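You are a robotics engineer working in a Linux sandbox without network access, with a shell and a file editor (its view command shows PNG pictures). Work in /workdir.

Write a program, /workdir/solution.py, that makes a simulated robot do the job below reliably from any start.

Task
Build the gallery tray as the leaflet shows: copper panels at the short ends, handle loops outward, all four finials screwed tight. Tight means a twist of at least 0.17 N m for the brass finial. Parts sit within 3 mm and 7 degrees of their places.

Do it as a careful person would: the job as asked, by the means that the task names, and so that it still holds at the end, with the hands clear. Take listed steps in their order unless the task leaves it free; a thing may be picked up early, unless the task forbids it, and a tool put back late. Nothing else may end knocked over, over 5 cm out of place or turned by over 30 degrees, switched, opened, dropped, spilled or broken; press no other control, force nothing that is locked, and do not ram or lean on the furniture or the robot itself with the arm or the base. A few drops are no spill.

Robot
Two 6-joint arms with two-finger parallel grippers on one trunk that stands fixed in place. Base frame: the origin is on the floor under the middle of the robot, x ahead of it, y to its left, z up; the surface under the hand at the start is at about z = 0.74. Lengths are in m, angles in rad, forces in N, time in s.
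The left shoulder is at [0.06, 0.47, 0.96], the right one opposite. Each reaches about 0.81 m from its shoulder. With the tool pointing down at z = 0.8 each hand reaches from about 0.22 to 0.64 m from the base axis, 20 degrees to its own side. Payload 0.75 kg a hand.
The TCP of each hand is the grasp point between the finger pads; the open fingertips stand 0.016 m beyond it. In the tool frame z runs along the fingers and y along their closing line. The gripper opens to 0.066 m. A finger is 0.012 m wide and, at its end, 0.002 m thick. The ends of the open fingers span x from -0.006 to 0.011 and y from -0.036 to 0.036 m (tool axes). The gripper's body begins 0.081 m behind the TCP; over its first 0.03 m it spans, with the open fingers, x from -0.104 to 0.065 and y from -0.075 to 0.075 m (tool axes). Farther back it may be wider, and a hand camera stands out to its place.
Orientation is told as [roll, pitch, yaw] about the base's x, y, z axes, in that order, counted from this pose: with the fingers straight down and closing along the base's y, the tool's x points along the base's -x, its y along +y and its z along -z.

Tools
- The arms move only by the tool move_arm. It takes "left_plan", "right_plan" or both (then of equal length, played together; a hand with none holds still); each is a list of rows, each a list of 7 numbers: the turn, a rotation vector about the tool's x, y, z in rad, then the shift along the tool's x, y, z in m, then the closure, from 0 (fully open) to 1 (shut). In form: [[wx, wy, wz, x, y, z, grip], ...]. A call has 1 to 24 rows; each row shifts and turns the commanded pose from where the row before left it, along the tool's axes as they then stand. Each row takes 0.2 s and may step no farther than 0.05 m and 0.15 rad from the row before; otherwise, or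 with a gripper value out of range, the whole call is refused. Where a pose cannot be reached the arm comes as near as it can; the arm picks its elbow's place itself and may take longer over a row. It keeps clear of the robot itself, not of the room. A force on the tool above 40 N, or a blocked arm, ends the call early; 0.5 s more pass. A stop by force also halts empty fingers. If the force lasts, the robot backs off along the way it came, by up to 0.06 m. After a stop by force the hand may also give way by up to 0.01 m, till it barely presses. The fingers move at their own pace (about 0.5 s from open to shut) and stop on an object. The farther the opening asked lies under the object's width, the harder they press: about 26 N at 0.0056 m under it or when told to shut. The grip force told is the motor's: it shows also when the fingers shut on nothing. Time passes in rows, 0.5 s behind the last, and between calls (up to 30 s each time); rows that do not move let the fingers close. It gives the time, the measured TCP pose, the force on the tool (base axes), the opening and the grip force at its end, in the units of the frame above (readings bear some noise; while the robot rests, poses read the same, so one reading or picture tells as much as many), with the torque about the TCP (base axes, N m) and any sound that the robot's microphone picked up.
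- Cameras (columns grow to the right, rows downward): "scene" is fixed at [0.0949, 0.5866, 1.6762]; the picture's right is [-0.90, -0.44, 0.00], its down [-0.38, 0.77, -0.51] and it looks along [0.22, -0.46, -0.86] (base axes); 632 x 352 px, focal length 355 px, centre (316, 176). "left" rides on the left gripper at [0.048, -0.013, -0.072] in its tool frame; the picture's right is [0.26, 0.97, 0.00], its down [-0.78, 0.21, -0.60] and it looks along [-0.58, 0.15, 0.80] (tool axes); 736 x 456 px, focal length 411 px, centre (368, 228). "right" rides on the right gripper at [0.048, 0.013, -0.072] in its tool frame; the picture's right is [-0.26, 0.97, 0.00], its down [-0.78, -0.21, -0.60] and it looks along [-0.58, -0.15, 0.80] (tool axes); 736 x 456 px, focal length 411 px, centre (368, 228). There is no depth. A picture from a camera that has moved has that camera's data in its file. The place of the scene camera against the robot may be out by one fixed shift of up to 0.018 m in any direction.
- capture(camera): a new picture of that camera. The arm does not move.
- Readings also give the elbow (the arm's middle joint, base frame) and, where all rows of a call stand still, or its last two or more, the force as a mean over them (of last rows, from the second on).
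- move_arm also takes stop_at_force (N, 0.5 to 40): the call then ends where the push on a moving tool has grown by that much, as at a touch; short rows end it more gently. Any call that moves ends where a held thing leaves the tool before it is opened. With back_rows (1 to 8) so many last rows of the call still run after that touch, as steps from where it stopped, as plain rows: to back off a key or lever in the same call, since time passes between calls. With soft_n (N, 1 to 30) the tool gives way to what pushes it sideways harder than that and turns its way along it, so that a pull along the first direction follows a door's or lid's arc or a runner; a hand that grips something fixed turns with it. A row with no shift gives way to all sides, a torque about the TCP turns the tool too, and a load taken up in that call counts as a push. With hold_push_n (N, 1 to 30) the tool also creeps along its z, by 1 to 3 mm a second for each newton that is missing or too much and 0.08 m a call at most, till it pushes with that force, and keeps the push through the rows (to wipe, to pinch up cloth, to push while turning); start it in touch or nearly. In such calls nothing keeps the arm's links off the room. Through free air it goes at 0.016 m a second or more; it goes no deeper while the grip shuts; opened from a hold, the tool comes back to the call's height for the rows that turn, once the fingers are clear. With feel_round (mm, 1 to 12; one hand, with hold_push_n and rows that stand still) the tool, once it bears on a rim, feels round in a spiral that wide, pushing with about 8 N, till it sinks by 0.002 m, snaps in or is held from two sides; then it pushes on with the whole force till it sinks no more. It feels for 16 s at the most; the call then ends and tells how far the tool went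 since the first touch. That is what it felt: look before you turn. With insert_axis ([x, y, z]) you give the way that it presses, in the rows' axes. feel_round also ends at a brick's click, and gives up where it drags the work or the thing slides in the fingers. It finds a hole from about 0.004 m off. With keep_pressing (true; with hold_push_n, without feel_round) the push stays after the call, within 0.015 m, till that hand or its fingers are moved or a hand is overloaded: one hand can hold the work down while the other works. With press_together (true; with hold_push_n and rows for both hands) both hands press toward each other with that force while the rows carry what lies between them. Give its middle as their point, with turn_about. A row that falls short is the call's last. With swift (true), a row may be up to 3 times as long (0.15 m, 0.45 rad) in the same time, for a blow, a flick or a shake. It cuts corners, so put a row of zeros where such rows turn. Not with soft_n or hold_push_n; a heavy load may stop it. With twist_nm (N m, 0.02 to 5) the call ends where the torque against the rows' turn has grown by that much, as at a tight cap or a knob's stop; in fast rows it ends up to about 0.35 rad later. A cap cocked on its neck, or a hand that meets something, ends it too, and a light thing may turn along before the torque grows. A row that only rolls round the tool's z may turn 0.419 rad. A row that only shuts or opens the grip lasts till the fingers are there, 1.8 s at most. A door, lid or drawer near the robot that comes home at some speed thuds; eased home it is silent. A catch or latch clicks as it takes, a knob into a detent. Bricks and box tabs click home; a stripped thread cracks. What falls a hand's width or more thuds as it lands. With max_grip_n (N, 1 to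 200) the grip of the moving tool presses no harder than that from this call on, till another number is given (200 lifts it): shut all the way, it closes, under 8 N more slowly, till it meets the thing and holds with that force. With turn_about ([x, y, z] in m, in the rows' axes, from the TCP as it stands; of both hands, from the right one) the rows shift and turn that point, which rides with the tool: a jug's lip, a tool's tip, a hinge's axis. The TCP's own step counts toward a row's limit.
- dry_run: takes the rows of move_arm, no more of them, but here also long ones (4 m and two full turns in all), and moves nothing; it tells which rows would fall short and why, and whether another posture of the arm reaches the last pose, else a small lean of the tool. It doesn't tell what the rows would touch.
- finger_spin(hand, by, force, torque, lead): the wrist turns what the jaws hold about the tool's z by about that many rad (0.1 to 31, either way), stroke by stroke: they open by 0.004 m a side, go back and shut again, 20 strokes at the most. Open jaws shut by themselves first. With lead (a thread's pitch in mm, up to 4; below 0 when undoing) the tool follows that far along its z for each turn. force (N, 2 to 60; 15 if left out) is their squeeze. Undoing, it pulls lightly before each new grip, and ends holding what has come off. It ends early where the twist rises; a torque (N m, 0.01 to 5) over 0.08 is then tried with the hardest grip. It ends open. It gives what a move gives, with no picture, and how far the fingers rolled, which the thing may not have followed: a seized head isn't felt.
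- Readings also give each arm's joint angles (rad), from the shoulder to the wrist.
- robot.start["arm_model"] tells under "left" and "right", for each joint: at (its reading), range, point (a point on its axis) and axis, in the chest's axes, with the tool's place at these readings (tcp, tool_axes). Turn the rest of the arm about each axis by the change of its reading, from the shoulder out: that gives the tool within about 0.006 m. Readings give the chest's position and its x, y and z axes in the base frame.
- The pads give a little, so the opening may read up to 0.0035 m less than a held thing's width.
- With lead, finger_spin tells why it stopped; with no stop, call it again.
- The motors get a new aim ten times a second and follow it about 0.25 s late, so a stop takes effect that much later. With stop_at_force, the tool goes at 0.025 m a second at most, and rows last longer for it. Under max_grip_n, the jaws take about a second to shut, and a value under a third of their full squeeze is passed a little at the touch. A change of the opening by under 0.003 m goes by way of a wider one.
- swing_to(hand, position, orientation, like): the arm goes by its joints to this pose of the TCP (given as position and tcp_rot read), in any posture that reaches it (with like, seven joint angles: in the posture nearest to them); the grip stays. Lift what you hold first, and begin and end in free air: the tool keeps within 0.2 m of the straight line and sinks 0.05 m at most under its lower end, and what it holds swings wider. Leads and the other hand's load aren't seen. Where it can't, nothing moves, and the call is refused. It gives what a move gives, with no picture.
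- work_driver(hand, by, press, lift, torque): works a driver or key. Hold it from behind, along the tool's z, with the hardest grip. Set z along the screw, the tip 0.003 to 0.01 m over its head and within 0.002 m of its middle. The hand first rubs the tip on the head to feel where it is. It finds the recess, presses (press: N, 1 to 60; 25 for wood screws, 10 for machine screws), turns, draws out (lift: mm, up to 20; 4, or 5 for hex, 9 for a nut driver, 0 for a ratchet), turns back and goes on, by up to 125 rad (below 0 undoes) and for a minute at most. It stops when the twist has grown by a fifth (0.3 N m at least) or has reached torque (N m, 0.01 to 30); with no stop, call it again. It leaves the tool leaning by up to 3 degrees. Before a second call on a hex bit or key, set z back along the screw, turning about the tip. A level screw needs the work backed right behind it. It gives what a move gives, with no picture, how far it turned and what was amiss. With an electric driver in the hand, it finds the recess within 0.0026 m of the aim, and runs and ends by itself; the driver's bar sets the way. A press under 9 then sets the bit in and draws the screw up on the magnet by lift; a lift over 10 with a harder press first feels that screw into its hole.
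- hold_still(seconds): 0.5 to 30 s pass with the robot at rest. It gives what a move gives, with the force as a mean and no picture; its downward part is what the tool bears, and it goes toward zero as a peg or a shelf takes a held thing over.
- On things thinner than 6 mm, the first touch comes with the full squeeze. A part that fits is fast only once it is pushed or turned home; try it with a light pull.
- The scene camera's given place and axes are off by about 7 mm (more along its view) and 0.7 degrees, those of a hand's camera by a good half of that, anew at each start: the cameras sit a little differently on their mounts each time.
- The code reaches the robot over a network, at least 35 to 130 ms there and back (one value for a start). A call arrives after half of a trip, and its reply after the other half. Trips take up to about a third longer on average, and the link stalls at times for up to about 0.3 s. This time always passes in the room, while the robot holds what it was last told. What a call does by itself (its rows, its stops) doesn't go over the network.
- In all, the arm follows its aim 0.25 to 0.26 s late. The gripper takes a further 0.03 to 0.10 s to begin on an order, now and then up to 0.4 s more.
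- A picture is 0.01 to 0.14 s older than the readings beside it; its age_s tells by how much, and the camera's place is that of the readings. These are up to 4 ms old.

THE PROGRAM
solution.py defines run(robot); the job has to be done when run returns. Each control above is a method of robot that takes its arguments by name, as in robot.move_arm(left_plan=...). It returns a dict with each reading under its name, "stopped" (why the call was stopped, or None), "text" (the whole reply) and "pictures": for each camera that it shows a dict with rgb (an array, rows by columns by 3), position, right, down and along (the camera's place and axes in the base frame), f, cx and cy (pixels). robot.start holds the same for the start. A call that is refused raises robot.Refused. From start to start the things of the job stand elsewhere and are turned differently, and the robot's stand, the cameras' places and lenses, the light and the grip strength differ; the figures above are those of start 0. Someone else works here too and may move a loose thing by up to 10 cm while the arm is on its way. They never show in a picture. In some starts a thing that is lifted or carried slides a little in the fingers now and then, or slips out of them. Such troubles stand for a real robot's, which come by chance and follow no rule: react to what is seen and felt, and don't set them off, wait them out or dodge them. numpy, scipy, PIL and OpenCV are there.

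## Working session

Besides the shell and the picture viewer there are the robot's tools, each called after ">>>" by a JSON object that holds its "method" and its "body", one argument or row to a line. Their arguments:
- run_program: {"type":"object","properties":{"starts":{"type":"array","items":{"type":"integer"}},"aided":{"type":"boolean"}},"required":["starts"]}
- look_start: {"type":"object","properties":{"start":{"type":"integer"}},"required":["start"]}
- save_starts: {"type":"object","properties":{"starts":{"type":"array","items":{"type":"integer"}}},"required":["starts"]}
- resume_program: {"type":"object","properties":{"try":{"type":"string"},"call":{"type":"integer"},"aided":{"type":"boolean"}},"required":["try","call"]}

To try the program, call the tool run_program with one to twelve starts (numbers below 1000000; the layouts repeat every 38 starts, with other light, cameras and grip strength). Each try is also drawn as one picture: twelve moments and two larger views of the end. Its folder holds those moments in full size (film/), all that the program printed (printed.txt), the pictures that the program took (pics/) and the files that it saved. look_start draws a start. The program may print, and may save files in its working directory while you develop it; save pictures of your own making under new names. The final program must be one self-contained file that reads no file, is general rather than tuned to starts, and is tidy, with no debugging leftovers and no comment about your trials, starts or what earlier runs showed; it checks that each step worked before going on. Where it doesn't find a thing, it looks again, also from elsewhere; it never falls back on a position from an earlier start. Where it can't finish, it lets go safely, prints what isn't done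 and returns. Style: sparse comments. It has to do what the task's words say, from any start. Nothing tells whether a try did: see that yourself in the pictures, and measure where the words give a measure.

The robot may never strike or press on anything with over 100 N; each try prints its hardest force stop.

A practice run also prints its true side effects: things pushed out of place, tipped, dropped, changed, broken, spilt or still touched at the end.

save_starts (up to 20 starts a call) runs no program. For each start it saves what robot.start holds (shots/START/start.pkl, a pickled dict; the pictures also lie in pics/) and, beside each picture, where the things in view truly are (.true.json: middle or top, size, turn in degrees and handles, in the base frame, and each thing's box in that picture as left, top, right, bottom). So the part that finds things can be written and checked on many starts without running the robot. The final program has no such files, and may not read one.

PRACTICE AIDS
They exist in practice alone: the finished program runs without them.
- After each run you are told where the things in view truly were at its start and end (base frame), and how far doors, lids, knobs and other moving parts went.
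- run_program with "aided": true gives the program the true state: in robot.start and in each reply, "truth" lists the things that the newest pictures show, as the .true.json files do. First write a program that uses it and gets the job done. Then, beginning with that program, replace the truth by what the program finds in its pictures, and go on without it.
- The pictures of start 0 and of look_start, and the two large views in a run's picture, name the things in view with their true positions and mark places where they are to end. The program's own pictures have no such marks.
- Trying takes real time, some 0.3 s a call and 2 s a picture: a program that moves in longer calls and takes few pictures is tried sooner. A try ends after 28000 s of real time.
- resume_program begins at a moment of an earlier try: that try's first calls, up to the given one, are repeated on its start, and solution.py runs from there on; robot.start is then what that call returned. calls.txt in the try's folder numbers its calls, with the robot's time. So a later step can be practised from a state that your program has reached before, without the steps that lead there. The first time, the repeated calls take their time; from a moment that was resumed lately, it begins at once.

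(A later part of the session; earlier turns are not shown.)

```bash
cd /workdir && cat src/30_vision.py
```

```text
# ---------------------------------------------------------------- pictures

RANDOM = np.random.default_rng(0)


def camera_pose(data):
    U, _, V = np.linalg.svd(np.c_[data["right"], data["down"], data["along"]])
    return pose(U @ V, data["position"])


def in_boxes(points, boxes):
    """The points in the frame of each box, and the boxes' half sizes."""
    poses, halves = (np.array(column) for column in zip(*boxes))
    return (points - poses[:, None, :3, 3]) @ poses[:, :3, :3], halves[:, None]


class View:
    """What an arm's camera has before it at the joint readings q."""

    def __init__(self, arm, q):
        self.arm, self.q, self.gap = arm, q, arm.gap
        self.f, self.centre, self.size = arm.lens
        self.place()

    def place(self):
        self.tcp = self.arm.true_pose(self.q)
        self.camera = self.tcp @ self.arm.eye
        self.to_camera = inv(self.camera)

    def project(self, P):
        return P[..., :2] / np.maximum(P[..., 2:], 0.005) * self.f + self.centre

    def pixels(self, points):
        return self.project(apply(self.to_camera, points))

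    def at(self, image, uv):
        u, v = (np.clip(uv[..., i] + 0.5, 0, self.size[i] - 1).astype(int) for i in (0, 1))
        return image[v, u]

    def rays(self, uv):
        return np.c_[(uv - self.centre) / self.f, np.ones(len(uv))] @ self.camera[:3, :3].T

    @cached_property
    def clear(self):
        """Where the fingers leave the view free."""
        mask = np.pad(np.ones(self.size[::-1] - 2, np.uint8), 1)
        for side, piece in itertools.product((1, -1), FINGER):
            uv = self.pixels(apply(self.tcp, (piece + Y * self.gap / 2) * [1, side, 1]))
            cv2.fillConvexPoly(mask, cv2.convexHull(uv.astype(np.int32)), 0)
        return cv2.erode(mask, np.ones((7, 7), np.uint8)) > 0

    def shows(self, points):
        return self.at(self.clear, self.pixels(points))

    def covered(self, boxes):
        mask = np.zeros(self.size[::-1], np.uint8)
        for T, half in boxes:
            cv2.fillConvexPoly(mask, cv2.convexHull(self.pixels(apply(T, CUBE * half)).astype(np.int32)), 1)
        return cv2.dilate(mask, np.ones((5, 5), np.uint8)) > 0

    def hidden(self, points, boxes):
        if not boxes:
            return np.zeros(len(points), bool)
        local, half = in_boxes(np.vstack([points, self.camera[:3, 3]]), boxes)
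        ray = local[:, -1:] - local[:, :-1] + 1e-9
        ray /= norm(ray, axis=2, keepdims=True)
        middle, span = -local[:, :-1] / ray, (half - 0.0003) / np.abs(ray)
        enter, leave = (middle - span).max(2), (middle + span).min(2)
        return ((enter > 0) & (enter < leave)).any(0)


class Picture(View):
    def __init__(self, data, arm):
        super().__init__(arm, arm.q)
        self.rgb = np.asarray(data["rgb"])
        fingers = np.log(self.rgb[~self.clear][::40] + np.float32(6))
        arm.casts.append(np.median(fingers - fingers[:, 1:2], 0))  # being grey, they show the colour cast

    @property
    @lru_cache(3)
    def soft(self):
        return cv2.GaussianBlur(self.rgb.astype(np.float32), (0, 0), 0.7)

    @property
    @lru_cache(4)
    def colours(self):
        light = np.log(self.soft + 6) - np.median(self.arm.casts, 0)
        red, blue = (light[..., i] - light[..., 1] for i in (0, 2))
        grey = (np.abs(red - 0.02) < 0.09) & (np.abs(blue - 0.02) < 0.14) | (self.soft.min(2) > 225)
        glare = self.soft[..., :2].min(2) > 235
        copper = (blue < -0.14) & (red + 0.3 * blue > 0.15)
        return {"steel": grey & (self.soft[..., 1] > 45),
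                "paper": grey & (self.soft[..., 1] > 120),
                "wood": (red > 0.06) & (red + 1.2 * blue > 0.13) & (blue > -0.19),
                "brass": (blue < -0.29) & (red > -0.2) & ~copper | glare,
                "copper": copper | glare,
                "glare": glare,
                "white": cv2.erode(self.rgb.min(2), np.ones((5, 5), np.uint8)) > 150}

    def patches(self, colour):
        """Where a colour shows, less the wide grey areas and the tray's inlay, which pass for steel."""
        mask = self.colours[colour]
        if colour != "steel":
            return cv2.morphologyEx(mask.astype(np.uint8), cv2.MORPH_CLOSE, np.ones((5, 5))) > 0
        light = self.soft[..., 1]
        solid = cv2.morphologyEx(light, cv2.MORPH_OPEN, np.ones((6, 6)))
        grey = cv2.dilate((mask | (light < 50)).astype(np.uint8), np.ones((5, 5)))
        wide = cv2.morphologyEx(light * grey, cv2.MORPH_OPEN, np.ones((61, 61)))
        return mask & (solid > np.maximum(0.6 * light, 1.3 * wide))

    @property
    @lru_cache(3)
    def thin_edges(self):
        """Strength and doubled direction of each colour step, as a complex number."""
        gx, gy = (cv2.Sobel(self.soft, -1, i, 1 - i) for i in (1, 0))
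        doubled = ((gx + 1j * gy) ** 2).sum(2)
        thin = cv2.Canny(gx.astype(np.int16), gy.astype(np.int16), 14, 24, L2gradient=True) > 0
        return (doubled / (np.abs(doubled) + 50 ** 2) * (thin & self.clear)).astype(np.complex64)

    @lru_cache(4)
    def field(self, blur):
        both = cv2.GaussianBlur(np.dstack([self.thin_edges.real, self.thin_edges.imag]), (0, 0), blur) * blur * 2.5
        return both / np.maximum(1, np.hypot(both[..., :1], both[..., 1:])) ** 0.7

    def from_above(self, image, frame, half, cell):
        """The image laid on the frame's xy plane; rows run along y and columns along x."""
        K = np.array([[self.f, 0, self.centre[0]], [0, self.f, self.centre[1]], [0, 0, 1]])
        cells = np.array([[cell, 0, -half[0]], [0, cell, -half[1]], [0, 0, 1]])
        H = K @ (self.to_camera @ frame)[:3, [0, 1, 3]] @ cells
        w, h = (int(round(2 * v / cell)) + 1 for v in half)
        out = cv2.warpPerspective(image, H, (w, h), flags=cv2.INTER_LINEAR | cv2.WARP_INVERSE_MAP)
        out[H[2, 0] * np.arange(w) + H[2, 1] * np.arange(h)[:, None] + H[2, 2] < 0.02] = 0
        return out


# ---------------------------------------------------------------- fitting shapes to pictures

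def facing(pic, T, edges, boxes=()):
    """The edge samples that the camera could see on a shape at T, with rods moved out to their outlines."""
    view = apply(inv(T), pic.camera[:3, 3]) - edges[:, :3]
    aside = np.cross(edges[:, 3:6], view)
    edges = np.c_[edges[:, :3] + aside / norm(aside, axis=1)[:, None] * edges[:, 12:13], edges[:, 3:]]
    edges = edges[np.maximum(*[(edges[:, i:i + 3] * view).sum(1) for i in (6, 9)]) > 0.12 * norm(view, axis=1)]
    return edges[~pic.hidden(apply(T, edges[:, :3]), boxes)]


def nearest_edge(pic, uv, normal, radius, lines):
    """Signed pixels from each sample to the nearest bright line or colour step across it."""
    offsets = np.arange(-radius - 3, radius + 4)
    across = uv[:, None] + normal[:, None] * offsets[:, None]
    along = (normal[:, ::-1] * [1, -1])[:, None]
    P = sum(cv2.remap(pic.soft, (across + k * along).astype(np.float32), None, cv2.INTER_LINEAR,
                      borderMode=cv2.BORDER_REPLICATE) for k in (-1, 0, 1)) / 3
    grey, lines = P.min(2), lines[:, None] > 0
    s = np.where(lines, grey[:, 2:-2] - (grey[:, :-4] + grey[:, 4:]) / 2, norm(P[:, 3:-1] - P[:, 1:-3], axis=2))
    strong = np.where(lines, grey[:, 3:-3] - np.maximum(grey[:, :-6], grey[:, 6:]) > 12,
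                      s[:, 1:-1] > np.maximum(9, 0.25 * s.max(1, keepdims=True)))
    peak = strong & (s[:, 1:-1] >= s[:, :-2]) & (s[:, 1:-1] > s[:, 2:])
    d = offsets[3:-3] + (s[:, 2:] - s[:, :-2]) / 2 / np.maximum(2 * s[:, 1:-1] - s[:, 2:] - s[:, :-2], 1e-6)
    d = np.where(peak, d, 1e3)
    return d[np.arange(len(d)), np.abs(d).argmin(1)]


def edge_misses(pic, T, edges, radius, frame):
    """Pixel misses of the samples in view, and their rates under a twist of the shape about the frame."""
    C, F = pic.to_camera @ T, pic.to_camera @ frame
    edges = edges[pic.shows(apply(T, edges[:, :3]))]
    if not len(edges):
        return np.zeros(0), np.zeros((0, 6))
    P = apply(C, edges[:, :3])
    uv = pic.project(P)
    along = pic.project(P + 1e-4 * edges[:, 3:6] @ C[:3, :3].T) - uv
    normal = along[:, ::-1] * [1, -1] / (norm(along, axis=1)[:, None] + 1e-12)
    rate = np.c_[normal, -(normal * P[:, :2]).sum(1) / P[:, 2]] * pic.f / P[:, 2:] @ F[:3, :3]
    d = nearest_edge(pic, uv, normal, int(np.ceil(radius)), edges[:, 13])
    return d, np.c_[np.cross(apply(inv(F), P), rate), rate]


class Fit:
    """Least squares fit of each picture's edges from the pose T on; the spread bounds the twist about the frame."""

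    def __init__(self, edges, T, frame, spread, radii=(3, 2, 1.5, 1.5), x=np.zeros(6)):
        rest = inv(frame) @ T
        for radius in radii:
            now = frame @ twist(x)
            d, J = map(np.concatenate, zip(*[edge_misses(pic, now @ rest, edges[pic], radius, now) for pic in edges]))
            w = np.clip(1 - (d / radius) ** 2, 0, 1) ** 2
            self.information = J.T @ (J * w[:, None]) + np.diag(1 / spread ** 2)
            x = untwist(twist(x) @ twist(np.linalg.solve(self.information, J.T @ (w * d) - x / spread ** 2)))
        self.x, self.pose = x, frame @ twist(x) @ rest
        self.doubt = np.sqrt(np.diag(inv(self.information)))
        self.count = int((np.abs(d) < 0.8).sum())
        self.match = self.count / (len(d) + 3)
        self.surplus = self.count - len(d) / 3
        self.seen = len(d) / max(1, sum(map(len, edges.values())))


def edge_scores(pic, poses, edges, blur):
    """How well the picture's edges bear out each of many poses."""
    C = (pic.to_camera @ poses).astype(np.float32)
    edges = edges.astype(np.float32)
    turn = C[:, :3, :3].transpose(0, 2, 1)
    P, along = edges[:, :3] @ turn + C[:, None, :3, 3], edges[:, 3:6] @ turn
    eye = -(C[:, None, :3, 3] @ C[:, :3, :3])[:, 0]
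    front = np.maximum(*[eye @ n.T - (n * edges[:, :3]).sum(1) for n in (edges[:, 6:9], edges[:, 9:12])])
    front = front > 0.11 * norm(eye, axis=1)[:, None]
    du, dv = (along[..., i] * P[..., 2] - P[..., i] * along[..., 2] for i in (0, 1))
    uv = pic.project(P)
    found = pic.at(pic.field(blur), uv)
    agree = (found[..., 0] * (dv * dv - du * du) - 2 * found[..., 1] * du * dv) / (du * du + dv * dv + 1e-12)
    return (np.where(pic.at(pic.clear, uv), agree, 0.25) * front).sum(1) / (front.sum(1) + 1)


def mark_pixels(pic, poses, marks):
    C = (pic.to_camera @ poses).astype(np.float32)
    return pic.project(marks.astype(np.float32) @ C[:, :3, :3].transpose(0, 2, 1) + C[:, None, :3, 3])


def colour_scores(pic, poses, shape, marks):
    """The share of the marks in view that show the shape's colour, for each of many poses."""
    uv = mark_pixels(pic, poses, marks)
    clear = pic.at(pic.clear, uv)
    return (pic.at(pic.colours[shape.colour], uv) & clear).sum(1) / (clear.sum(1) + 0.7)


def search(pic, T, edges, frame, spread, blurs=(3, 3, 1.5, 1.5), count=300):
    """The twist about the frame that lays the edges best, by a narrowing random search."""
    edges, best = edges[RANDOM.permutation(len(edges))[:160]], np.zeros((1, 6))
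    for i, blur in enumerate(blurs):
        x = np.vstack([best, best[np.arange(count) % len(best)] + RANDOM.normal(size=(count, 6)) * spread * 0.42 ** i])
        scores = edge_scores(pic, frame @ twists(x) @ (inv(frame) @ T), edges, blur)
        best = x[np.argsort(0.004 * ((x / spread) ** 2).sum(1) - scores)[:5]]
    return best[0]


def refit(pic, T, edges, frame, spread):
    """A fit from T itself, unless a search round it finds a clearly better one."""
    edges = edges[pic.shows(apply(T, edges[:, :3]))]
    near = Fit({pic: edges}, T, frame, spread)
    if len(edges) < 15:
        return near
    far = Fit({pic: edges}, T, frame, spread, x=search(pic, T, edges, frame, spread))
    return far if far.count > 1.08 * near.count + 2 else near


def level_frame(shape, T):
    """An upright frame in the middle of a part, with x along its length."""
    axis = T[:3, np.argmax(shape.half * norm(T[:2, :3], axis=0))]
    return flat(*apply(T, shape.middle), np.arctan2(axis[1], axis[0]))


def locate(pic, shape, T, boxes, play=0.004, lengthwise=1):
    """Fits a resting part near T; None where the picture shows too little of it."""
    frame, boxes = level_frame(shape, T), list(boxes)
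    turn = 1e-5 if shape is FINIAL and T[2, 2] > 0.9 else min(0.4, play / shape.half.max())
    spread = np.array([1e-5, 1e-5, turn, play * lengthwise, play, 1e-6])
    edges = facing(pic, T, shape.edges, boxes + shape.solid(T))
    if len(edges) < 15:
        return None
    starts = T, frame @ twist(search(pic, T, edges, frame, spread)) @ inv(frame) @ T
    spread[5] = 0.0005
    near, far = (Fit({pic: facing(pic, S, shape.edges, boxes + shape.solid(S))}, S, level_frame(shape, S), spread)
                 for S in starts)
    fit = far if far.count > 1.04 * near.count + 2 else near
    marks = shape.marks_at(T)
    marks = marks[~pic.hidden(apply(fit.pose, marks), boxes)]
    fit.colour = colour_scores(pic, fit.pose[None], shape, marks)[0]
    return fit if fit.count > 20 else None


def blobs(pic, shape, mask, level):
    """The pixels of the mask, each with a weight that is 0 where its patch is too small or large for the shape."""
    mask = cv2.morphologyEx((mask & pic.clear).astype(np.uint8), cv2.MORPH_OPEN, np.ones((2, 2)))
    _, labels, stats, _ = cv2.connectedComponentsWithStats(mask)
    v, u = np.nonzero(mask)
    area, rays = stats[labels[v, u], 4], pic.rays(np.c_[u, v])
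    depth = (level - pic.camera[2, 3]) / np.minimum(rays[:, 2], -1e-3)
    return rays, (area > 12) * (area * (depth / pic.f) ** 2 < 8 * shape.half.max() ** 2) * (depth < 0.5) / np.sqrt(area)


def colour_guesses(pic, shape, mask, poses):
    """Spins the poses at random and slides each till one of its marks is on a pixel of the mask."""
    rays, weight = blobs(pic, shape, mask, poses[:, 2, 3].mean())
    if not weight.any():
        return poses[:0]
    rays = rays[RANDOM.choice(len(rays), len(poses), p=weight / weight.sum())]
    poses = twists(RANDOM.uniform(0, 2 * PI, (len(poses), 1)) * np.eye(6)[2]) @ poses
    chances = shape.coloured(poses) * RANDOM.random((len(poses), len(shape.marks)))
    marks = (poses[:, :3, :3] @ shape.marks[chances.argmax(1), :, None])[..., 0] + poses[:, :3, 3]
    poses[:, :3, 3] += pic.camera[:3, 3] + rays * (marks[:, 2:] - pic.camera[2, 3]) / rays[:, 2:] - marks
    return poses


def detect(pic, shape, mask, rest, boxes, allowed):
    """All parts of a shape that rest, as in the pose rest, where allowed(middles) lets them."""
    poses = np.tile(rest, (4000 if shape.half.max() < 0.03 else 30000, 1, 1))
    poses = colour_guesses(pic, shape, mask, poses)
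    poses = poses[allowed(poses[:, :3] @ np.r_[shape.middle, 1])]
    scores = colour_scores(pic, poses, shape, shape.marks_at(rest))
    order = np.argsort(-scores)[:min(1500, (scores > 0.6).sum())]
    scores = scores[order] + edge_scores(pic, poses[order], RANDOM.permutation(shape.sharp_edges)[:120], 3)
    poses, found = poses[order][np.argsort(-scores)][:(scores > 0.9).sum()], []
    for _ in range(12):
        if not len(poses):
            break
        fit = locate(pic, shape, poses[0], boxes, 0.003, 1 + shape.half.max() / 0.04)
        middles = poses[:, :3] @ np.r_[shape.middle, 1]
        keep = norm(middles - middles[0], axis=1) > 0.008
        good = fit and fit.match > 0.5 and fit.colour > 0.6
        if good and not any(overlap(shape, fit.pose, other.pose) for other in found):
            found.append(fit)
            keep &= (np.abs(apply(inv(fit.pose), middles) - shape.middle) > 1.5 * shape.half + 0.008).any(1)
        poses = poses[keep]
    return found


def overlap(shape, A, B):
    return (np.abs(apply(inv(A) @ B, shape.middle) - shape.middle) < 1.2 * shape.half + 0.008).all()


def find_tumbled(shape, rests, leaning, hints, boxes):
    """The best fit to several pictures of a part that lies as in one of the rests, or leans from there; or None.

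    The hints tell for each picture where it shows the part's colour.
    """
    edges, centre = RANDOM.permutation(shape.sharp_edges)[:120], shift(*shape.middle)
    levers = np.hypot(np.roll(shape.half, 1), np.roll(shape.half, 2))
    spread = np.r_[np.minimum(1 / levers, 45), np.maximum(shape.half / 0.03, 1)] * MM
    poses = RANDOM.choice(rests, 10000)
    if leaning:
        poses = twists(RANDOM.normal(size=(len(poses), 6)) * 0.45) @ poses
        lowest = (poses[:, 2:3, :3] @ shape.corners.T).min(2)
        poses[:, :3, 3] = Z * (TABLE + RANDOM.exponential(0.02, lowest.shape) - lowest)
    else:
        spread *= np.maximum(0.01, np.r_[rests[0][2, :3] ** 2, 1 - rests[0][2, :3] ** 2])

    def colour(poses, blur):
        shown = shape.coloured(poses)
        found = sum(pic.at(cv2.GaussianBlur(hint, (0, 0), blur), mark_pixels(pic, poses, shape.marks))
                    for pic, hint in hints.items())
        return (found * shown).sum(1) / shown.sum(1) / len(hints)

    def score(poses, blur):
        return colour(poses, blur / 2) + sum(edge_scores(pic, poses, edges, blur) for pic in hints) / len(hints)

    poses = np.concatenate([colour_guesses(pic, shape, hint > 0.9, poses) for pic, hint in hints.items()])
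    if not len(poses):
        return None
    poses = poses[np.argsort(0.2 * RANDOM.random(len(poses)) - colour(poses, 1.5))[:4000]]
    scores = score(poses, 3)
    for keep, step in (120, 4), (80, 3), (60, 3), (40, 2), (30, 2), (20, 1.5), (12, 1), (12, 0.6):
        steps = RANDOM.normal(size=(2000 // keep, 6)) * spread * np.linspace(0, step, 2000 // keep)[:, None]
        tries = poses[np.argsort(-scores)[:keep], None] @ (centre @ twists(steps) @ inv(centre))
        scores = score(tries.reshape(-1, 4, 4), 3 if keep > 40 else 1.5).reshape(keep, -1)
        poses, scores = tries[np.arange(keep), scores.argmax(1)], scores.max(1)
    fits = [Fit({pic: facing(pic, T, shape.edges, boxes + shape.solid(T)) for pic in hints}, T, T @ centre, 3 * spread)
            for T in poses if shape.heights(T)[0] > TABLE - 0.005]
    for fit in fits:
        fit.worth = fit.surplus * colour(fit.pose[None], 0.7)[0] * (1 if leaning else 1.15)
        if shape in PANELS:
            fit.worth *= np.clip((max(match_flowers(pic, fit.pose, 0)[0] for pic in hints) - 0.11) / 0.15, 0, 2)
    return max(fits, key=lambda fit: fit.worth, default=None)


def without_mean(image, weight):
    blurred, share = (cv2.GaussianBlur(v, (0, 0), 12) for v in (image * weight, weight))
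    return (image - blurred / (share + 1e-3)) * weight


@cache
def flower_pattern():
    """The openings in a panel's face, in cells of 0.4 mm."""
    x, z = np.meshgrid(np.arange(-165, 166) * 0.4, np.arange(-70, 71) * 0.4)
    w = x % 25 - 12.5 + 1j * z
    w = np.abs(w) * np.exp(1j * (np.angle(w) % (PI / 4) - PI / 8))
    petals = ((np.hypot((w.real - 7.9) / 3.9, w.imag / 2.1) < 1) & (np.abs(x) < 50)).astype(np.float32)
    return without_mean(cv2.GaussianBlur(petals, (0, 0), 1), np.ones_like(petals))


def match_flowers(pic, T, turn):
    """Slides and turns a panel in its own plane till its flowers match: the score, the pose, and a point in view."""
    side = np.sign(apply(inv(T), pic.camera[:3, 3])[1])
    face, half, cell = T @ pose(rot_x(-PI / 2), (0, 0.0015 * side, 0.0195)), np.array([0.066, 0.028]), 0.0004
    light = pic.from_above(np.log(pic.soft + 15), face, half, cell)
    clear = cv2.erode(pic.from_above(pic.clear.astype(np.float32), face, half, cell), np.ones((5, 5))) > 0.99
    if clear[35:105].sum() < 500:
        return 0, T, T[:3, 3]
    change = norm(light - np.median(light[35:105][clear[35:105]], 0), axis=2)
    seen = without_mean(change / (change + 0.25), clear.astype(np.float32))
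    pivot, pattern, found = np.array([np.median(np.nonzero(clear)[1]), 70]), flower_pattern(), []
    about = face @ shift(*pivot * cell - half)
    for a in np.arange(-turn, turn + 0.001, 0.015):
        turned = cv2.warpAffine(pattern, cv2.getRotationMatrix2D(pivot, -a / DEG, 1), pattern.shape[::-1])
        _, score, _, where = cv2.minMaxLoc(cv2.matchTemplate(np.pad(seen, 28), turned, cv2.TM_CCORR))
        found.append((score * (1 - 0.5 * min(abs(a), 0.05)), flat(*np.subtract(where, 28) * cell, 0, a)))
    score, step = max(found, key=first)
    return score / norm(seen) / max(5, norm(pattern * clear)), about @ step @ inv(about) @ T, about[:3, 3]
```

```bash
cd /workdir && cat src/60_job.py src/65_see.py src/80_build.py
```

```text
# ---------------------------------------------------------------- getting about and looking

def parked(arm):
    return tool((0.32, 0.48 * arm.side, 0.95))


class Workplace:
    def __init__(self, robot):
        self.robot = robot
        self.arms = [Arm(robot, "left"), Arm(robot, "right")]
        self.scene = None
        self.busy = None

    def rise(self, arm):
        """Straight up till the hand and its load are over everything, drawing in where the reach ends."""
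        T = arm.true_pose(arm.goal)
        low = arm.part.shape.heights(T @ arm.hold)[0] if arm.part else T[2, 3] - 0.02
        if low < TRAVEL_HEIGHT - 0.005:
            top = hover(T, T[2, 3] - low)
            while arm.stretch(top) > REACH:
                top = shift(*0.01 * (arm.shoulder - top[:3, 3])[:2]) @ top
            arm.follow(arm.line(blend(T, top, 0.4), 0.01) + arm.line(top, 0.02, blend(T, top, 0.4)))
        if not arm.in_step:
            arm.get_in_step()

    def travel(self, arm, T):
        if self.busy not in (None, arm):
            self.travel(self.busy, parked(self.busy))
        self.busy = arm
        self.rise(arm)
        boxes = PLATFORM + (self.scene.boxes(arm.part) if self.scene else [])
        arm.follow(clear_way(arm, arm.true_pose(arm.goal), T, boxes))

    def look_at(self, point, arm=None, **options):
        """A picture of a point, by that arm if it can take one; or None."""
        view = arm and view_of([arm], point, self.scene, **options) or view_of(self.arms, point, self.scene, **options)
        if not view:
            return None
        arm, T = view
        self.rise(arm)
        arm.spread(0 if arm.part else OPEN)
        self.travel(arm, T)
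        return arm.look()

    def calibrate(self):
        for arm in self.arms:
            arm.get_in_step(parked(arm))
        calibration, pics = Calibration(self.arms), []
        for arm in self.arms:
            for dx, dy in (0, 0), (0.04, -0.08), (0.04, 0.08), (-0.05, -0.08), (-0.05, 0.08), (0, -0.16), (0, 0.16):
                centre = calibration.tray()[:3, 3] if calibration.views else np.array([0.42, 0, TABLE])
                self.travel(arm, view_pose(arm, centre + [dx, dy, 0], 0.33, -arm.side * 70 * DEG, 20 * DEG, row=140))
                if calibration.add(arm.look()):
                    break
            else:
                raise Failed("the tray was not found")
            for T in calibration_poses(arm, calibration.tray()[:3, 3]):
                self.travel(arm, T)
                pics.append(arm.look())
                calibration.add(pics[-1])
        log('calibrated', len(calibration.views), calibration.cost, calibration.x[36:] * 1e3, calibration.x[:6] * 1e3, calibration.x[18:24] * 1e3)
        for pic in pics:
            pic.place()
        self.scene = Scene(calibration.tray())
        self.calx = calibration.x  # DEV
        return pics

    def sweep(self, points):
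        """Pictures that together show the table round all these points."""
        pics = []
        for point in points:
            square = point + 0.055 * SQUARE
            if not any(norm(pic.camera[:3, 3] - point) < 0.36 and pic.shows(square).all()
                       and not pic.hidden(square, self.scene.screens()).any() for pic in pics):
                pic = self.look_at(point, size=0.055)
                if pic:
                    pics.append(pic)
                    yield pic

    def table_points(self):
        rows = [grid((255, 380, 505, 630)[::1 - 2 * (i % 2)], [y], [20]) for i, y in enumerate(range(-540, 541, 120))]
        return np.vstack(rows) + [0, self.scene.tray[1, 3] / 2, TABLE]

    def survey(self):
        pics = self.calibrate()
        scene = self.scene
        for y in 0.1, -0.1:
            pics += filter(None, [self.look_at(scene.tray[:3, 3] + [0.22, y, 0], self.arms[1], distance=0.4)])
        leaflet = find_leaflet(pics, scene.tray)
        if leaflet is not None:
            scene.leaflet = leaflet_box(leaflet)
        close = list(self.sweep(p for p in self.table_points() if not scene.over_tray(p)))
        scene.gather(pics + close, [seen for pic in close for shape in SLOTS for seen in scene.sight(pic, shape)])
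        scene.find_rack()
        log('leaflet', None if leaflet is None else (leaflet[:2, 3] * 1e3, yaw_of(leaflet) / DEG), len(close), {s.name: scene.missing(s) for s in SLOTS})
        pickle.dump(dict(tray=scene.tray, leaflet=scene.leaflet, rack=scene.rack, x=self.calx, parts=[(p.shape.name, p.pose, p.score) for p in scene.parts]), open('scene.pkl', 'wb'))  # DEV


class Observer(Workplace):
    def see_tray(self, pic, near, least=20, play=1):
        """Refits the tray. True: the picture pins it down at the pose near; False: it is elsewhere; None: unclear."""
        scene, arm = self.scene, pic.arm
        boxes = scene.boxes(arm.part) + (arm.part.shape.solid(pic.tcp @ arm.hold) if arm.part else [])
        T = flat(*scene.tray[:2, 3], TABLE + FLOOR, yaw_of(scene.tray))
        edges = facing(pic, scene.tray, TRAY.edges, boxes)
        edges = edges[~pic.at(pic.colours["white"], pic.pixels(apply(T, edges[:, :3])))]
        fit = refit(pic, T, edges, pose(T[:3, :3], [*near[:2, 3], TABLE + FLOOR]),
                    np.array([1, 1, 15 * play, 2.5 * play, 2.5 * play, 0.5]) * MM)
        log('    tray', fit.count, fit.match, fit.x * 1e3, fit.doubt * 1e3)
        if fit.surplus < least:
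            return False if fit.surplus < -15 else None
        scene.move_tray(fit.pose)
        return True if fit.doubt[3:5].max() < 0.0004 else None

    def see_load(self, pic):
        """Refits the held part, which can only have slid or turned between the pads."""
        arm, shape = pic.arm, pic.arm.part.shape
        T, pads = pic.tcp @ arm.hold, pic.tcp @ shift(0.002, 0, 0.01)
        if shape in PANELS and not arm.grasp.edgewise:
            starts = [pads @ pose(rot_y(a)) @ inv(pads) @ T for a in np.linspace(-0.48, 0.48, 9)]
            score, found = max([(score - 0.1 * angle(T, S) - 6 * apart(pads, S @ inv(T) @ pads), S)
                                for score, S, _ in (match_flowers(pic, start, 0.06) for start in starts)], key=first)
            seen = score > 0.225
            log('    load', score, untwist(inv(T) @ found) * 1e3)
        else:
            S = pic.tcp @ arm.first_hold
            firm, loose = np.array([(10, 18, 15, 2, 0.4, 2), (10, 60, 15, 2.5, 0.4, 2)]) * MM
            kept = Fit({pic: facing(pic, S, shape.edges, shape.solid(S))}, S, pads, firm)
            slid = refit(pic, T, facing(pic, T, shape.edges, shape.solid(T)), pads, loose)
            fit = slid if slid.count > kept.count * (1 + 8 * slid.doubt[1]) + 1 else kept
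            found, seen = fit.pose, fit.match > 0.4
            log('    load', kept.count, slid.count, fit.match, untwist(inv(pads) @ found @ inv(S) @ pads) * 1e3, slid.doubt[1] * 1e3)
        if seen:
            arm.hold = inv(pic.tcp) @ found

    def see_taken_panel(self, pic):
        """The camera grazes the panel's face, so the known height has to tell how far off its flowers are."""
        T = pic.tcp @ pic.arm.hold
        score, found, point = match_flowers(pic, T, 0)
        ray = point - pic.camera[:3, 3]
        log('    taken', score, untwist(inv(T) @ found) * 1e3)
        found = shift(*ray * (T - found)[2, 3] / ray[2]) @ found
        if score > 0.2 and apart(T, found) < (0.006 if score > 0.33 else 0.003):
            pic.arm.hold = inv(pic.tcp) @ found

    def see_part(self, pic, part, play):
        fit = locate(pic, part.shape, part.pose, self.scene.boxes(part) + [PLATFORM_LIP], play)
        log('    part', *((fit.count, fit.match, fit.colour, untwist(inv(part.pose) @ fit.pose) * 1e3) if fit else ['none']))
        seen = fit and (fit.match + fit.colour / 2 > 0.8 and fit.colour > 0.3
                        or part.shape is POST and fit.match > 0.55)
        if seen:
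            part.pose = fit.pose
        return bool(seen)

    def check_part(self, part, arm, near, point, distance=0.21, play=0.004):
        """Looks for a part where it should be, if need be from a second side."""
        pics = []
        for farther in 0, 0.04:
            pic = self.look_at(point, arm, distance=distance + farther, near=near, avoid=pics)
            if pic:
                if self.scene.over_tray(part.middle):
                    self.see_tray(pic, part.pose)
                if self.see_part(pic, part, play):
                    return
                pics.append(pic)
        self.scene.lose(part)
        raise Failed(f"a {part.shape.name} is not where it should be")

    def find_tray(self, arm):
        """Looks at the whole tray, wherever it has got to."""
        scene = self.scene
        for aside in (0, 0), (0, 0.07), (0, -0.07), (0.07, 0), (-0.07, 0):
            pic = self.look_at(scene.tray[:3, 3] + [*aside, 0], arm, distance=0.3)
            if pic:
                if self.see_tray(pic, scene.tray, 35):
                    return
                before = scene.tray
                for T in tray_guesses(pic):
                    scene.move_tray(T @ flat(0, 0, 0, PI * (angle(T, before) > PI / 2)))
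                    if self.see_tray(pic, T, 70, 2):
                        return
                scene.move_tray(before)
        raise Failed("the tray is not to be seen")

    def inspect(self, point):
        """Looks at a spot from three sides, to strike off the parts that have left it and to add missing ones."""
        scene, pics, point = self.scene, [], np.r_[point[:2], TABLE + 0.02]
        log('INSPECT', point * 1e3)
        distance = 0.36 if scene.missing(RAIL) else 0.26
        for _ in range(3):
            pics += filter(None, [self.look_at(point, distance=distance, size=0.04, avoid=pics)])
        for part in [part for part in scene.loose(*SLOTS) if norm(part.middle - point) < 0.07]:
            upright = abs(part.pose[2, 2]) > 0.99
            if not (upright and any(self.see_part(pic, part, 0.004) for pic in pics)):
                log('    gone', part.shape.name, part.middle * 1e3)
                scene.parts.remove(part)
        scene.recover(pics)

    def seek(self):
        """Looks for the missing parts: where they were last seen, then wherever a sweep over the table suggests one."""
        scene = self.scene
        self.find_tray(self.busy)
        visited = []
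        while scene.leads:
            if any(map(scene.missing, SLOTS)):
                self.inspect(scene.leads[-1])
            visited.append(scene.leads.pop())
        points = self.table_points() + RANDOM.uniform(-0.03, 0.03) * Y
        pics = self.sweep(sorted(points, key=lambda p: sum(norm(p - point) for point in visited)))
        while any(map(scene.missing, SLOTS)) and (pic := next(pics, None)):
            for shape in filter(scene.missing, SLOTS):
                fit = scene.best_guess(shape, [pic])
                log('    guess', shape.name, *((fit.worth, apply(fit.pose, shape.middle) * 1e3) if fit else ()))
                if fit and fit.worth > 22:
                    point = apply(fit.pose, shape.middle)
                    if all(norm((point - p)[:2]) > 0.025 for p in visited):
                        visited.append(point)
                        self.inspect(point)


# ---------------------------------------------------------------- the job

PATIENCE = 40


class Builder(Handler):
    under_way = None, None

    def shift_tray(self, least_x=0.0):
        """Slides the tray, as little as will do, to where the hands reach its corners upright; tells whether it did."""
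        scene = self.scene
        boxes = scene.boxes(TRAY, *scene.riders()) + PLATFORM
        outline = apply(scene.tray, slab(147, 84.5, -9, 0, 5)[:, :3])

        def strain(step):
            corners = [tool((scene.tray @ S)[:3, 3] + step + 0.04 * Z) for S in SLOTS[FINIAL]]
            stretch = max(min(arm.stretch(T) for arm in self.arms) for T in corners)
            return max(0, stretch - 0.565) + max(0, least_x - scene.tray[0, 3] - step[0]) + 0.1 * norm(step)

        def free(a, b):
            return all(scene.on_table(apply(shift(*s) @ scene.tray, TRAY.corners[:8] * 0.8))
                       and clearance(outline + s, 0, boxes) > 0.012 for s in (a / 2, a, a + b / 2, a + b) if s.any())

        ways = [(scene.tray[:3, 1] * y, scene.tray[:3, 0] * x) for x, y, _ in grid(*[range(-120, 121, 15)] * 2, [0])]
        ways.sort(key=lambda way: strain(sum(way)) + 0.008 * sum(step.any() for step in way))
        way = next(way for way in ways if free(*way))
        return strain(np.zeros(3)) > 0.015 and any([step.any() and self.pull_tray(step) for step in way])

    def holder(self):
        """The arm that holds a loose part, if any. A hand that has lost its part opens."""
        for arm in self.arms:
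            part = arm.part
            if part and part.slot is None:
                if arm.holds():
                    return arm
                T = arm.tcp @ arm.hold  # a slip is noticed late, so the part lies back along the way
                part.pose = blend(T, part.pose, 0.06 / max(0.12, apart(T, part.pose)))
                self.scene.lose(part)
            if part:
                arm.release()
        return None

    def plan(self, shape, holder):
        scene, (part, slot) = self.scene, self.under_way

        def aside(other):
            return Planner(scene, self.arms, other.shape, True).move_aside(other)

        if holder and holder.part.shape is not shape:
            return aside(holder.part)
        if shape is FINIAL and not holder:
            self.shift_tray()
        parts, slots = scene.loose(shape), scene.open_slots(shape)
        if part in parts:
            parts, slots = [part], [S for S in slots if S is slot] or slots
        parts = [part for part in parts if scene.over_tray(apply(part.pose, shape.corners)).any()] or parts
        usual, rare = (Planner(scene, self.arms, shape, rare) for rare in (bool(holder), True))
        move, slot = usual.next_move(parts, slots)
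        if not holder and move.cost > 3 * DETOUR and self.shift_tray(0.395 * (shape is RAIL)):
            move, slot = usual.next_move(parts, slots)
        if not holder and move.cost == np.inf:
            move, slot = rare.next_move(parts, slots)
            move = min([move, *map(aside, scene.neighbours(move.part, move.part.pose, 0.02))], key=first)
        if not holder and move.cost == np.inf:
            move = min(map(rare.best_push, parts), key=first)
        self.under_way = move.part, slot
        return move

    def advance(self, shape):
        """Takes one step towards seating a part of this shape."""
        scene, holder = self.scene, self.holder()
        if scene.leads or scene.missing(shape) and not scene.loose(shape):
            self.seek()
        elif shape is FINIAL and not holder and scene.slack_finials():
            self.fasten(scene.slack_finials()[0])
        else:
            self.perform(self.plan(shape, holder), holder)

    def perform(self, move, holder):
        log_move(self, move)
        if move.cost == np.inf:
            if holder:
                self.put_back(holder)
            self.scene.lose(move.part)
            raise Failed(f"a {move.part.shape.name} or its place is out of reach")
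        if isinstance(move, Slide):
            self.slide(move)
            return
        if not holder:
            self.take(move)
        elif holder is not move.arm:
            self.hand_over(holder, move)
        if not move.grasp.edgewise:
            self.give(move.arm, move.place, move.slot)

    def build(self, shape):
        scene, patience, reason = self.scene, PATIENCE, ""
        while left := scene.work_left(shape):
            if patience <= 0:
                raise Failed(f"a {shape.name} could not be {'found' if scene.missing(shape) else 'fitted'}{reason}")
            patience -= 1 if scene.loose(shape) else 8
            try:
                save_state(self)
                self.advance(shape)
            except Failed as trouble:
                log('TROUBLE', trouble)
                reason = f" (last trouble: {trouble})"
            if scene.work_left(shape) < left:
                patience, reason = PATIENCE, ""

    def prepare(self):
        for tries_left in 2, 1, 0:
            try:
                self.survey()
                if any(map(self.scene.missing, SLOTS)):
                    self.seek()
                return
            except Failed:
                log('TROUBLE in the survey')
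                if not tries_left:
                    raise

    def clear_hands(self):
        for arm in sorted(self.arms, key=lambda arm: arm is not self.busy):
            with suppress(Failed):
                if arm.part and arm.part.slot is None:
                    self.put_back(arm)
            with suppress(Failed):
                if arm.part:
                    arm.release()
                self.travel(arm, parked(arm))


def run(robot):
    builder = Builder(robot)
    try:
        builder.prepare()
        for shape in SLOTS:
            builder.build(shape)
    except (Failed, robot.Refused) as trouble:
        left = {shape: builder.scene.work_left(shape) if builder.scene else len(SLOTS[shape]) for shape in SLOTS}
        print(f"Stopped: {trouble}. Not done:", ", ".join(f"{n} x {shape.name}" for shape, n in left.items() if n))
    finally:
        builder.clear_hands()
```

```bash
cd /workdir && cat src/70_handle.py
```

```text
# ---------------------------------------------------------------- handling the parts

PITCH = 0.001
TIGHT = 0.27
# Each try at a seat: how widely the load sways, and how far it is set off along its length.
TRIES = [(1, 0), (1.3, 0), (1.3, 0.0015), (1.3, -0.0015), (2, 0), (1.5, 0.003), (1.5, -0.003), (2.5, 0)]
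# How high over its seat a part has to find a stud, a shoulder or a groove.
ENTRIES = {POST: [0.065, 0.038], BRASS: [0.04], COPPER: [0.04], RAIL: [0.025, 0.0075], HANDLE: [0.016, 0.009],
           FINIAL: [0.012]}


class Handler(Observer):
    def take(self, move):
        arm, part, grasp = move.arm, move.part, move.grasp
        part.pose = part.pose @ move.turn

        def at(height=0):
            T = part.pose @ grasp.pose
            up = Z - T[2, 1] * T[:3, 1]
            return shift(*height * up / up[2]) @ T

        over = part.shape.heights(part.pose)[1] + 0.022 - at()[2, 3]
        for _ in range(2):
            if part.slot is None:
                self.check_part(part, arm, at(), (part.middle + at()[:3, 3]) / 2)
            if not arm.reaches(at(), -0.003):
                raise Failed(f"the {part.shape.name} has to be taken another way")
            self.rise(arm)
            arm.spread(max(grasp.opening, 0.036))
            with arm.attempt(at()):
                self.travel(arm, hover(at(over)))
                arm.get_in_step()
                arm.ease(at(over + 0.015), 0.02)
                arm.ease(at(over + 0.006))
            if part.slot is not None or self.see_part(arm.look(), part, 0.002):
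                break
        with arm.attempt(at()):
            arm.spread(grasp.opening)
            arm.ease(at(over))
            arm.move(at(-0.003 * grasp.edgewise), 0.006)
            log('    at grasp', untwist(inv(at()) @ arm.tcp) * 1e3, arm.force)
            if (arm.tcp - at())[2, 3] > 0.002:
                arm.move(at(-min(0.004, (arm.tcp - at())[2, 3])))
            if (arm.tcp - at())[2, 3] > 0.005:
                raise Failed(f"the fingers do not get down to the {part.shape.name}")
            arm.seize(part, grasp, part.pose)
        for leaning in self.scene.neighbours(part, part.pose, 0.003):
            self.scene.lose(leaning)
        if part.shape in PANELS and abs(part.pose[2, 2]) > 0.98:
            self.see_taken_panel(arm.look())

    def hand_over(self, giver, move):
        """Passes a panel that is held by its edges to the other hand, which pinches it."""
        taker = move.arm
        T, turn = meeting(giver, taker, move.grasp, self.scene.boxes(move.part))
        self.rise(giver)
        self.travel(giver, T)
        giver.check_grip()
        self.see_load(giver.look())

        def at(height):
            return giver.tcp @ giver.hold @ turn @ shift(z=height) @ move.grasp.pose

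        try:
            taker.spread(0.03)
            taker.follow(taker.arc(taker.tcp, at(0.1)))
            taker.get_in_step()
            for height in 0.05, 0.04, 0.03:
                taker.ease(at(height), 0.02)
            taker.look()  # DEV
            taker.move(at(0), 0.006)
            taker.seize(move.part, move.grasp, giver.tcp @ giver.hold @ turn)
        except Failed:
            self.withdraw(taker)
            self.put_back(giver)
            raise
        move.part.pose = move.place()
        self.withdraw(giver)

    def withdraw(self, arm):
        self.busy, arm.part = arm, None
        arm.fingers(0.05)
        arm.move(arm.true_pose(arm.goal) @ shift(z=-0.08), 0.01)

    def put_back(self, arm):
        self.give(arm, self.scene.anchored(arm.part.pose))

    def carry(self, arm, to, on_tray):
        """Brings the held part over the pose to, by way of a pose that shows the tray; tells whether it is there."""
        scene = self.scene
        T = to @ inv(arm.hold)
        T = hover(T, T[2, 3] - arm.part.shape.heights(to)[0])
        self.rise(arm)
        arm.check_grip()
        boxes = scene.boxes(arm.part)

        def worth(P):
            view = View(arm, arm.motors(P))
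            edges = facing(view, scene.tray, TRAY.edges[::3], boxes + arm.part.shape.solid(P @ arm.hold))
            across = 1 - edges[view.shows(apply(scene.tray, edges[:, :3])), 3:5] ** 2
            return min(across.sum(0).min(), 30) - 50 * apart(P, T)

        drawn_back = [shift(*rot_z(yaw_of(T)) @ X * d) @ T for d in (-0.04, 0.04, 0.08, 0.12, 0.16, 0.2, 0.25)]
        self.travel(arm, max([T] + [P for P in drawn_back if on_tray and free_cost(arm, P, boxes) < np.inf], key=worth))
        arm.check_grip()
        pic = arm.look()
        self.see_load(pic)
        return self.see_tray(pic, to)

    def height_over(self, arm, to):
        middle = arm.part.shape.middle
        return (apply(arm.tcp @ arm.hold, middle) - apply(to, middle))[2]

    def thread(self, arm, place, entry, sway):
        """Lowers the load past an opening while the wrist sways it round; tells whether it went in."""
        T, end = place() @ inv(arm.hold), max(entry - 0.009, -0.002)
        poses, size = [], np.array([1 / HAND, 1 / HAND, 0.5 / max(0.02, arm.part.shape.half[0])]) * sway
        for k, height in enumerate(np.linspace(entry + 0.002, entry - 0.004, 14)):
            turn = rot(size * [np.cos(1.1 * k), np.sin(1.1 * k), np.sin(0.7 * k)])
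            poses.append(shift(z=height) @ T @ shift(z=-HAND) @ pose(turn) @ shift(z=HAND))
        arm.follow(arm.line(poses[0], 0.004) + poses[1:] + arm.line(shift(z=end) @ T, 0.002, poses[-1]))
        height = self.height_over(arm, place())
        log('    thread', entry * 1e3, (height - entry) * 1e3, (arm.tcp - T)[:2, 3] * 1e3, arm.force)
        return height < entry - (0.0028 if arm.part.shape is FINIAL else 0.0045) and norm((arm.tcp - T)[:2, 3]) < 0.006

    def enter(self, arm, place, entries, sway):
        """Lines the load up with its seat and lowers it there; where it catches, it is lifted out again."""
        def goal(height):
            return shift(z=height) @ place() @ inv(arm.hold)

        def sinks():
            for entry in entries:
                if not self.thread(arm, place, entry, sway):
                    return False
            if arm.part.shape is FINIAL:
                return True
            for height in [*np.arange(entry - 0.016, 0.004, -0.013), -0.002]:
                arm.move(goal(height), 0.004)
                log('    sink', height * 1e3, self.height_over(arm, place()) * 1e3, (arm.tcp - goal(0))[:2, 3] * 1e3, arm.force)
                lag = 0.0055 if height < 0 else 0.004 if arm.part.shape in PANELS else 0.007
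                if self.height_over(arm, place()) > height + lag:
                    return False
            return True

        arm.ease(goal(entries[0] + 0.018))
        arm.ease(goal(entries[0] + 0.012))
        arm.check_grip()
        pic = arm.look()
        self.see_load(pic)
        if not arm.reaches(goal(entries[0]), -0.008):
            raise Failed(f"the {arm.part.shape.name} has to be brought another way")
        if self.see_tray(pic, goal(0)) is False and self.scene.over_tray(place()[:3, 3]):
            self.line_up(arm, place)
            return False
        if self.height_over(arm, place()) < entries[0] + 0.008:
            arm.move(goal(entries[0] + 0.018))
        arm.ease(goal(entries[0] + 0.006))
        if sinks():
            return True
        arm.move(goal(entries[0] + 0.028), 0.008)
        return False

    def line_up(self, arm, place):
        on_tray = self.scene.over_tray(place()[:3, 3])
        if not self.carry(arm, place(), on_tray) and on_tray:
            self.find_tray(arm)
        T = place() @ inv(arm.hold)
        T = hover(T, T[2, 3] - arm.part.shape.heights(place())[0])
        if apart(T, arm.tcp) > 0.01:
            self.travel(arm, T)

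    def give(self, arm, place, slot=None):
        part, shape, target = arm.part, arm.part.shape, place()
        with arm.attempt(target @ arm.grasp.pose):
            self.line_up(arm, place)
            in_groove = shape in PANELS and abs(target[2, 2]) > 0.98 and shape.heights(target)[0] > TABLE + 0.005
            if slot is not None or in_groove:
                entries = [0.0475, 0.038] if shape is POST and not slot[0, 3] else ENTRIES[shape]
                self.insert(arm, place, entries if self.scene.over_tray(target[:3, 3]) else [0.01])
            else:
                arm.move(shift(z=-0.001) @ place() @ inv(arm.hold), 0.006)
        log('    seated', self.height_over(arm, place()) * 1e3, (arm.tcp @ arm.hold - place())[:2, 3] * 1e3, arm.force)
        arm.check_grip()
        if shape is FINIAL and slot is not None:
            part.tight = self.screw(arm, slot, 0.0068)
        part.pose = place()
        arm.release()
        if slot is not None:
            self.check_seat(part, arm, slot)

    def insert(self, arm, place, entries):
        shape = arm.part.shape
        play = 0.0013 if shape in (POST, RAIL) else 0.001
        for sway, aside in TRIES:
            if self.enter(arm, lambda: place() @ shift(aside), entries, sway * play):
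                return
            if aside < 0:
                self.line_up(arm, place)
        raise Failed(f"the {shape.name} does not go in")

    def check_seat(self, part, arm, slot):
        scene, part.slot = self.scene, None
        try:
            self.check_part(part, arm, arm.tcp, 0.8 * part.middle + 0.2 * scene.tray[:3, 3], 0.23, 0.002)
            if norm(part.middle - apply(scene.tray @ slot, part.shape.middle)) > 0.004:
                raise Failed(f"the {part.shape.name} does not sit in its place")
        except Failed:
            scene.lose(part)
            raise
        part.pose, part.slot = scene.tray @ slot, slot

    def pull_tray(self, step):
        """Slides the tray by a part that sits on its middle line; tells whether there was one to hold."""
        scene, options = self.scene, [(np.inf, None)]
        for part in scene.riders():
            lever = (part.middle - scene.tray[:3, 3]) * [1, 1, 0]
            if part.slot is not None and norm(np.cross(lever, step)) < 0.01 * norm(step):
                planner = Planner(scene, self.arms, part.shape)
                move = planner.move(part, planner.source(part), [planner.place(shift(*step) @ part.pose, [])])
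                options.append((move.cost + DETOUR * (lever @ step < 0), move))
        _, move = min(options, key=first)
        if not move:
            return False
        arm = move.arm
        log('PULL', step * 1e3, move.part.shape.name, move.cost, arm.name)
        self.find_tray(arm)
        self.take(move)
        before = arm.tcp
        try:
            arm.drag(step)
        finally:
            turn = yaw_of(arm.tcp @ inv(before))
            scene.move_tray(flat(*arm.tcp[:2, 3], 0, turn) @ shift(*-before[:2, 3]) @ scene.tray)
            arm.release()
        log('    pulled', (arm.tcp - before)[:3, 3] * 1e3, yaw_of(arm.tcp @ inv(before)) * 1e3)
        self.find_tray(arm)
        return True

    def slide(self, move):
        """Slides a part with the tips of the shut fingers."""
        _, part, arm, touch, step = move

        def at(height=0):
            return shift(z=height) @ part.pose @ touch

        self.check_part(part, arm, at(), part.middle, 0.2 + 0.7 * part.shape.half[0])
        arm.spread(0)
        with arm.attempt(at()):
            self.travel(arm, hover(at(0.02)))
            arm.get_in_step()
            for height in 0.032, 0.023, 0.015:
                arm.ease(at(height), 0.02)
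            arm.move(at(), 0.003)
            before = arm.tcp
            log('    pressed', (arm.tcp - at())[:3, 3] * 1e3, arm.force)
            arm.move(shift(*step) @ at(), 0.005)
        log('    slid', (arm.tcp - at())[:3, 3] * 1e3, arm.force)
        part.pose = shift(*(arm.tcp - before)[:2, 3]) @ part.pose
        arm.move(shift(z=0.008) @ arm.tcp, 0.002)
        if part.shape is RAIL:
            self.check_part(part, arm, arm.tcp, part.middle, 0.3, 0.012)
        else:
            self.scene.lose(part)

    def regrip(self, arm, slot, height, start):
        """Lets go of a finial, winds the wrist back to start and lines up anew; tells how high the finial stands."""
        arm.fingers(0.036)
        arm.move(shift(z=0.012) @ arm.true_pose(arm.goal))
        if not arm.in_step:
            arm.get_in_step()
        arm.roll(start - arm.goal[5])
        pic = arm.look()
        self.see_tray(pic, self.scene.tray @ slot)
        T = shift(z=height) @ self.scene.tray @ slot
        fit = refit(pic, T, facing(pic, T, FINIAL.edges, FINIAL.solid(T)), T, np.array([3, 3, 0.01, 0.7, 0.7, 3]) * MM)
        log('    finial', fit.match, fit.x[3:] * 1e3, (height + fit.x[5]) * 1e3)
        if fit.match > 0.3:
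            height, T = np.clip(height + fit.x[5] / 2, 0, 0.008), fit.pose
        T = tool([*T[:2, 3], TABLE + FLOOR + slot[2, 3] + height + 0.021], yaw_of(arm.true_pose(arm.goal)) + PI)
        T = T @ shift(-0.0012)
        arm.ease(shift(z=0.005) @ T)
        for _ in range(3):
            arm.ease(T)
            if apart(arm.tcp, T) < 0.002:
                break
        arm.spread(0)
        return height

    def tighten(self, arm):
        """Turns on in small steps with the full grip; tells whether the twist came up."""
        felt = [0]
        while arm.goal[5] < 1.5:
            stopped = arm.roll(0.08 if felt[-1] > 0.13 else 0.15, max_grip_n=200)
            felt.append(arm.twist)
            log('    tighten', arm.q[5], (arm.goal - arm.q)[5] * 1e3, arm.twist, arm.force, arm.gap * 1e3)
            if stopped or not arm.holds():
                break
            if np.mean(felt[-2:]) > TIGHT:
                return True
        return False

    def screw(self, arm, slot, height):
        """Runs the held finial down its thread in light strokes, then tightens it; tells whether it is tight."""
        down = tight = False
        for stroke in range(18):
            try:
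                if stroke or not -0.0005 < arm.hold[0, 3] < 0.0035:
                    height = self.regrip(arm, slot, height, -1 if down else -2.85)
                start = arm.q[5]
                if down:
                    tight, stopped = self.tighten(arm), False
                else:
                    stopped = arm.roll(2.85 - arm.goal[5], twist_nm=0.08, max_grip_n=9)
                    log('    stroke', arm.q[5], arm.twist, arm.force, arm.gap * 1e3, (arm.tcp - self.scene.tray @ slot)[:3, 3] * 1e3)
            except Failed as trouble:
                log('    SCREW TROUBLE', trouble)
                continue
            if tight or not arm.holds():
                break
            height = max(0, height - PITCH * (arm.q[5] - start) / 2 / PI)
            down = not down and height < (0.0025 if stopped else 0.0001)
        arm.spread(arm.gap + 0.004)
        arm.roll(0, max_grip_n=200)
        return tight

    def fasten(self, part):
        """Screws down a finial that stands on its stud."""
        planner = Planner(self.scene, self.arms, FINIAL)
        seat = planner.place(part.pose, self.scene.boxes(part), part.slot)
        move = planner.move(part, seat, [seat])
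        log_move(self, move)
        self.find_tray(move.arm)
        self.take(move)
        part.tight = self.screw(move.arm, part.slot, 0.003)
        move.arm.release()
        self.check_seat(part, move.arm, part.slot)
```

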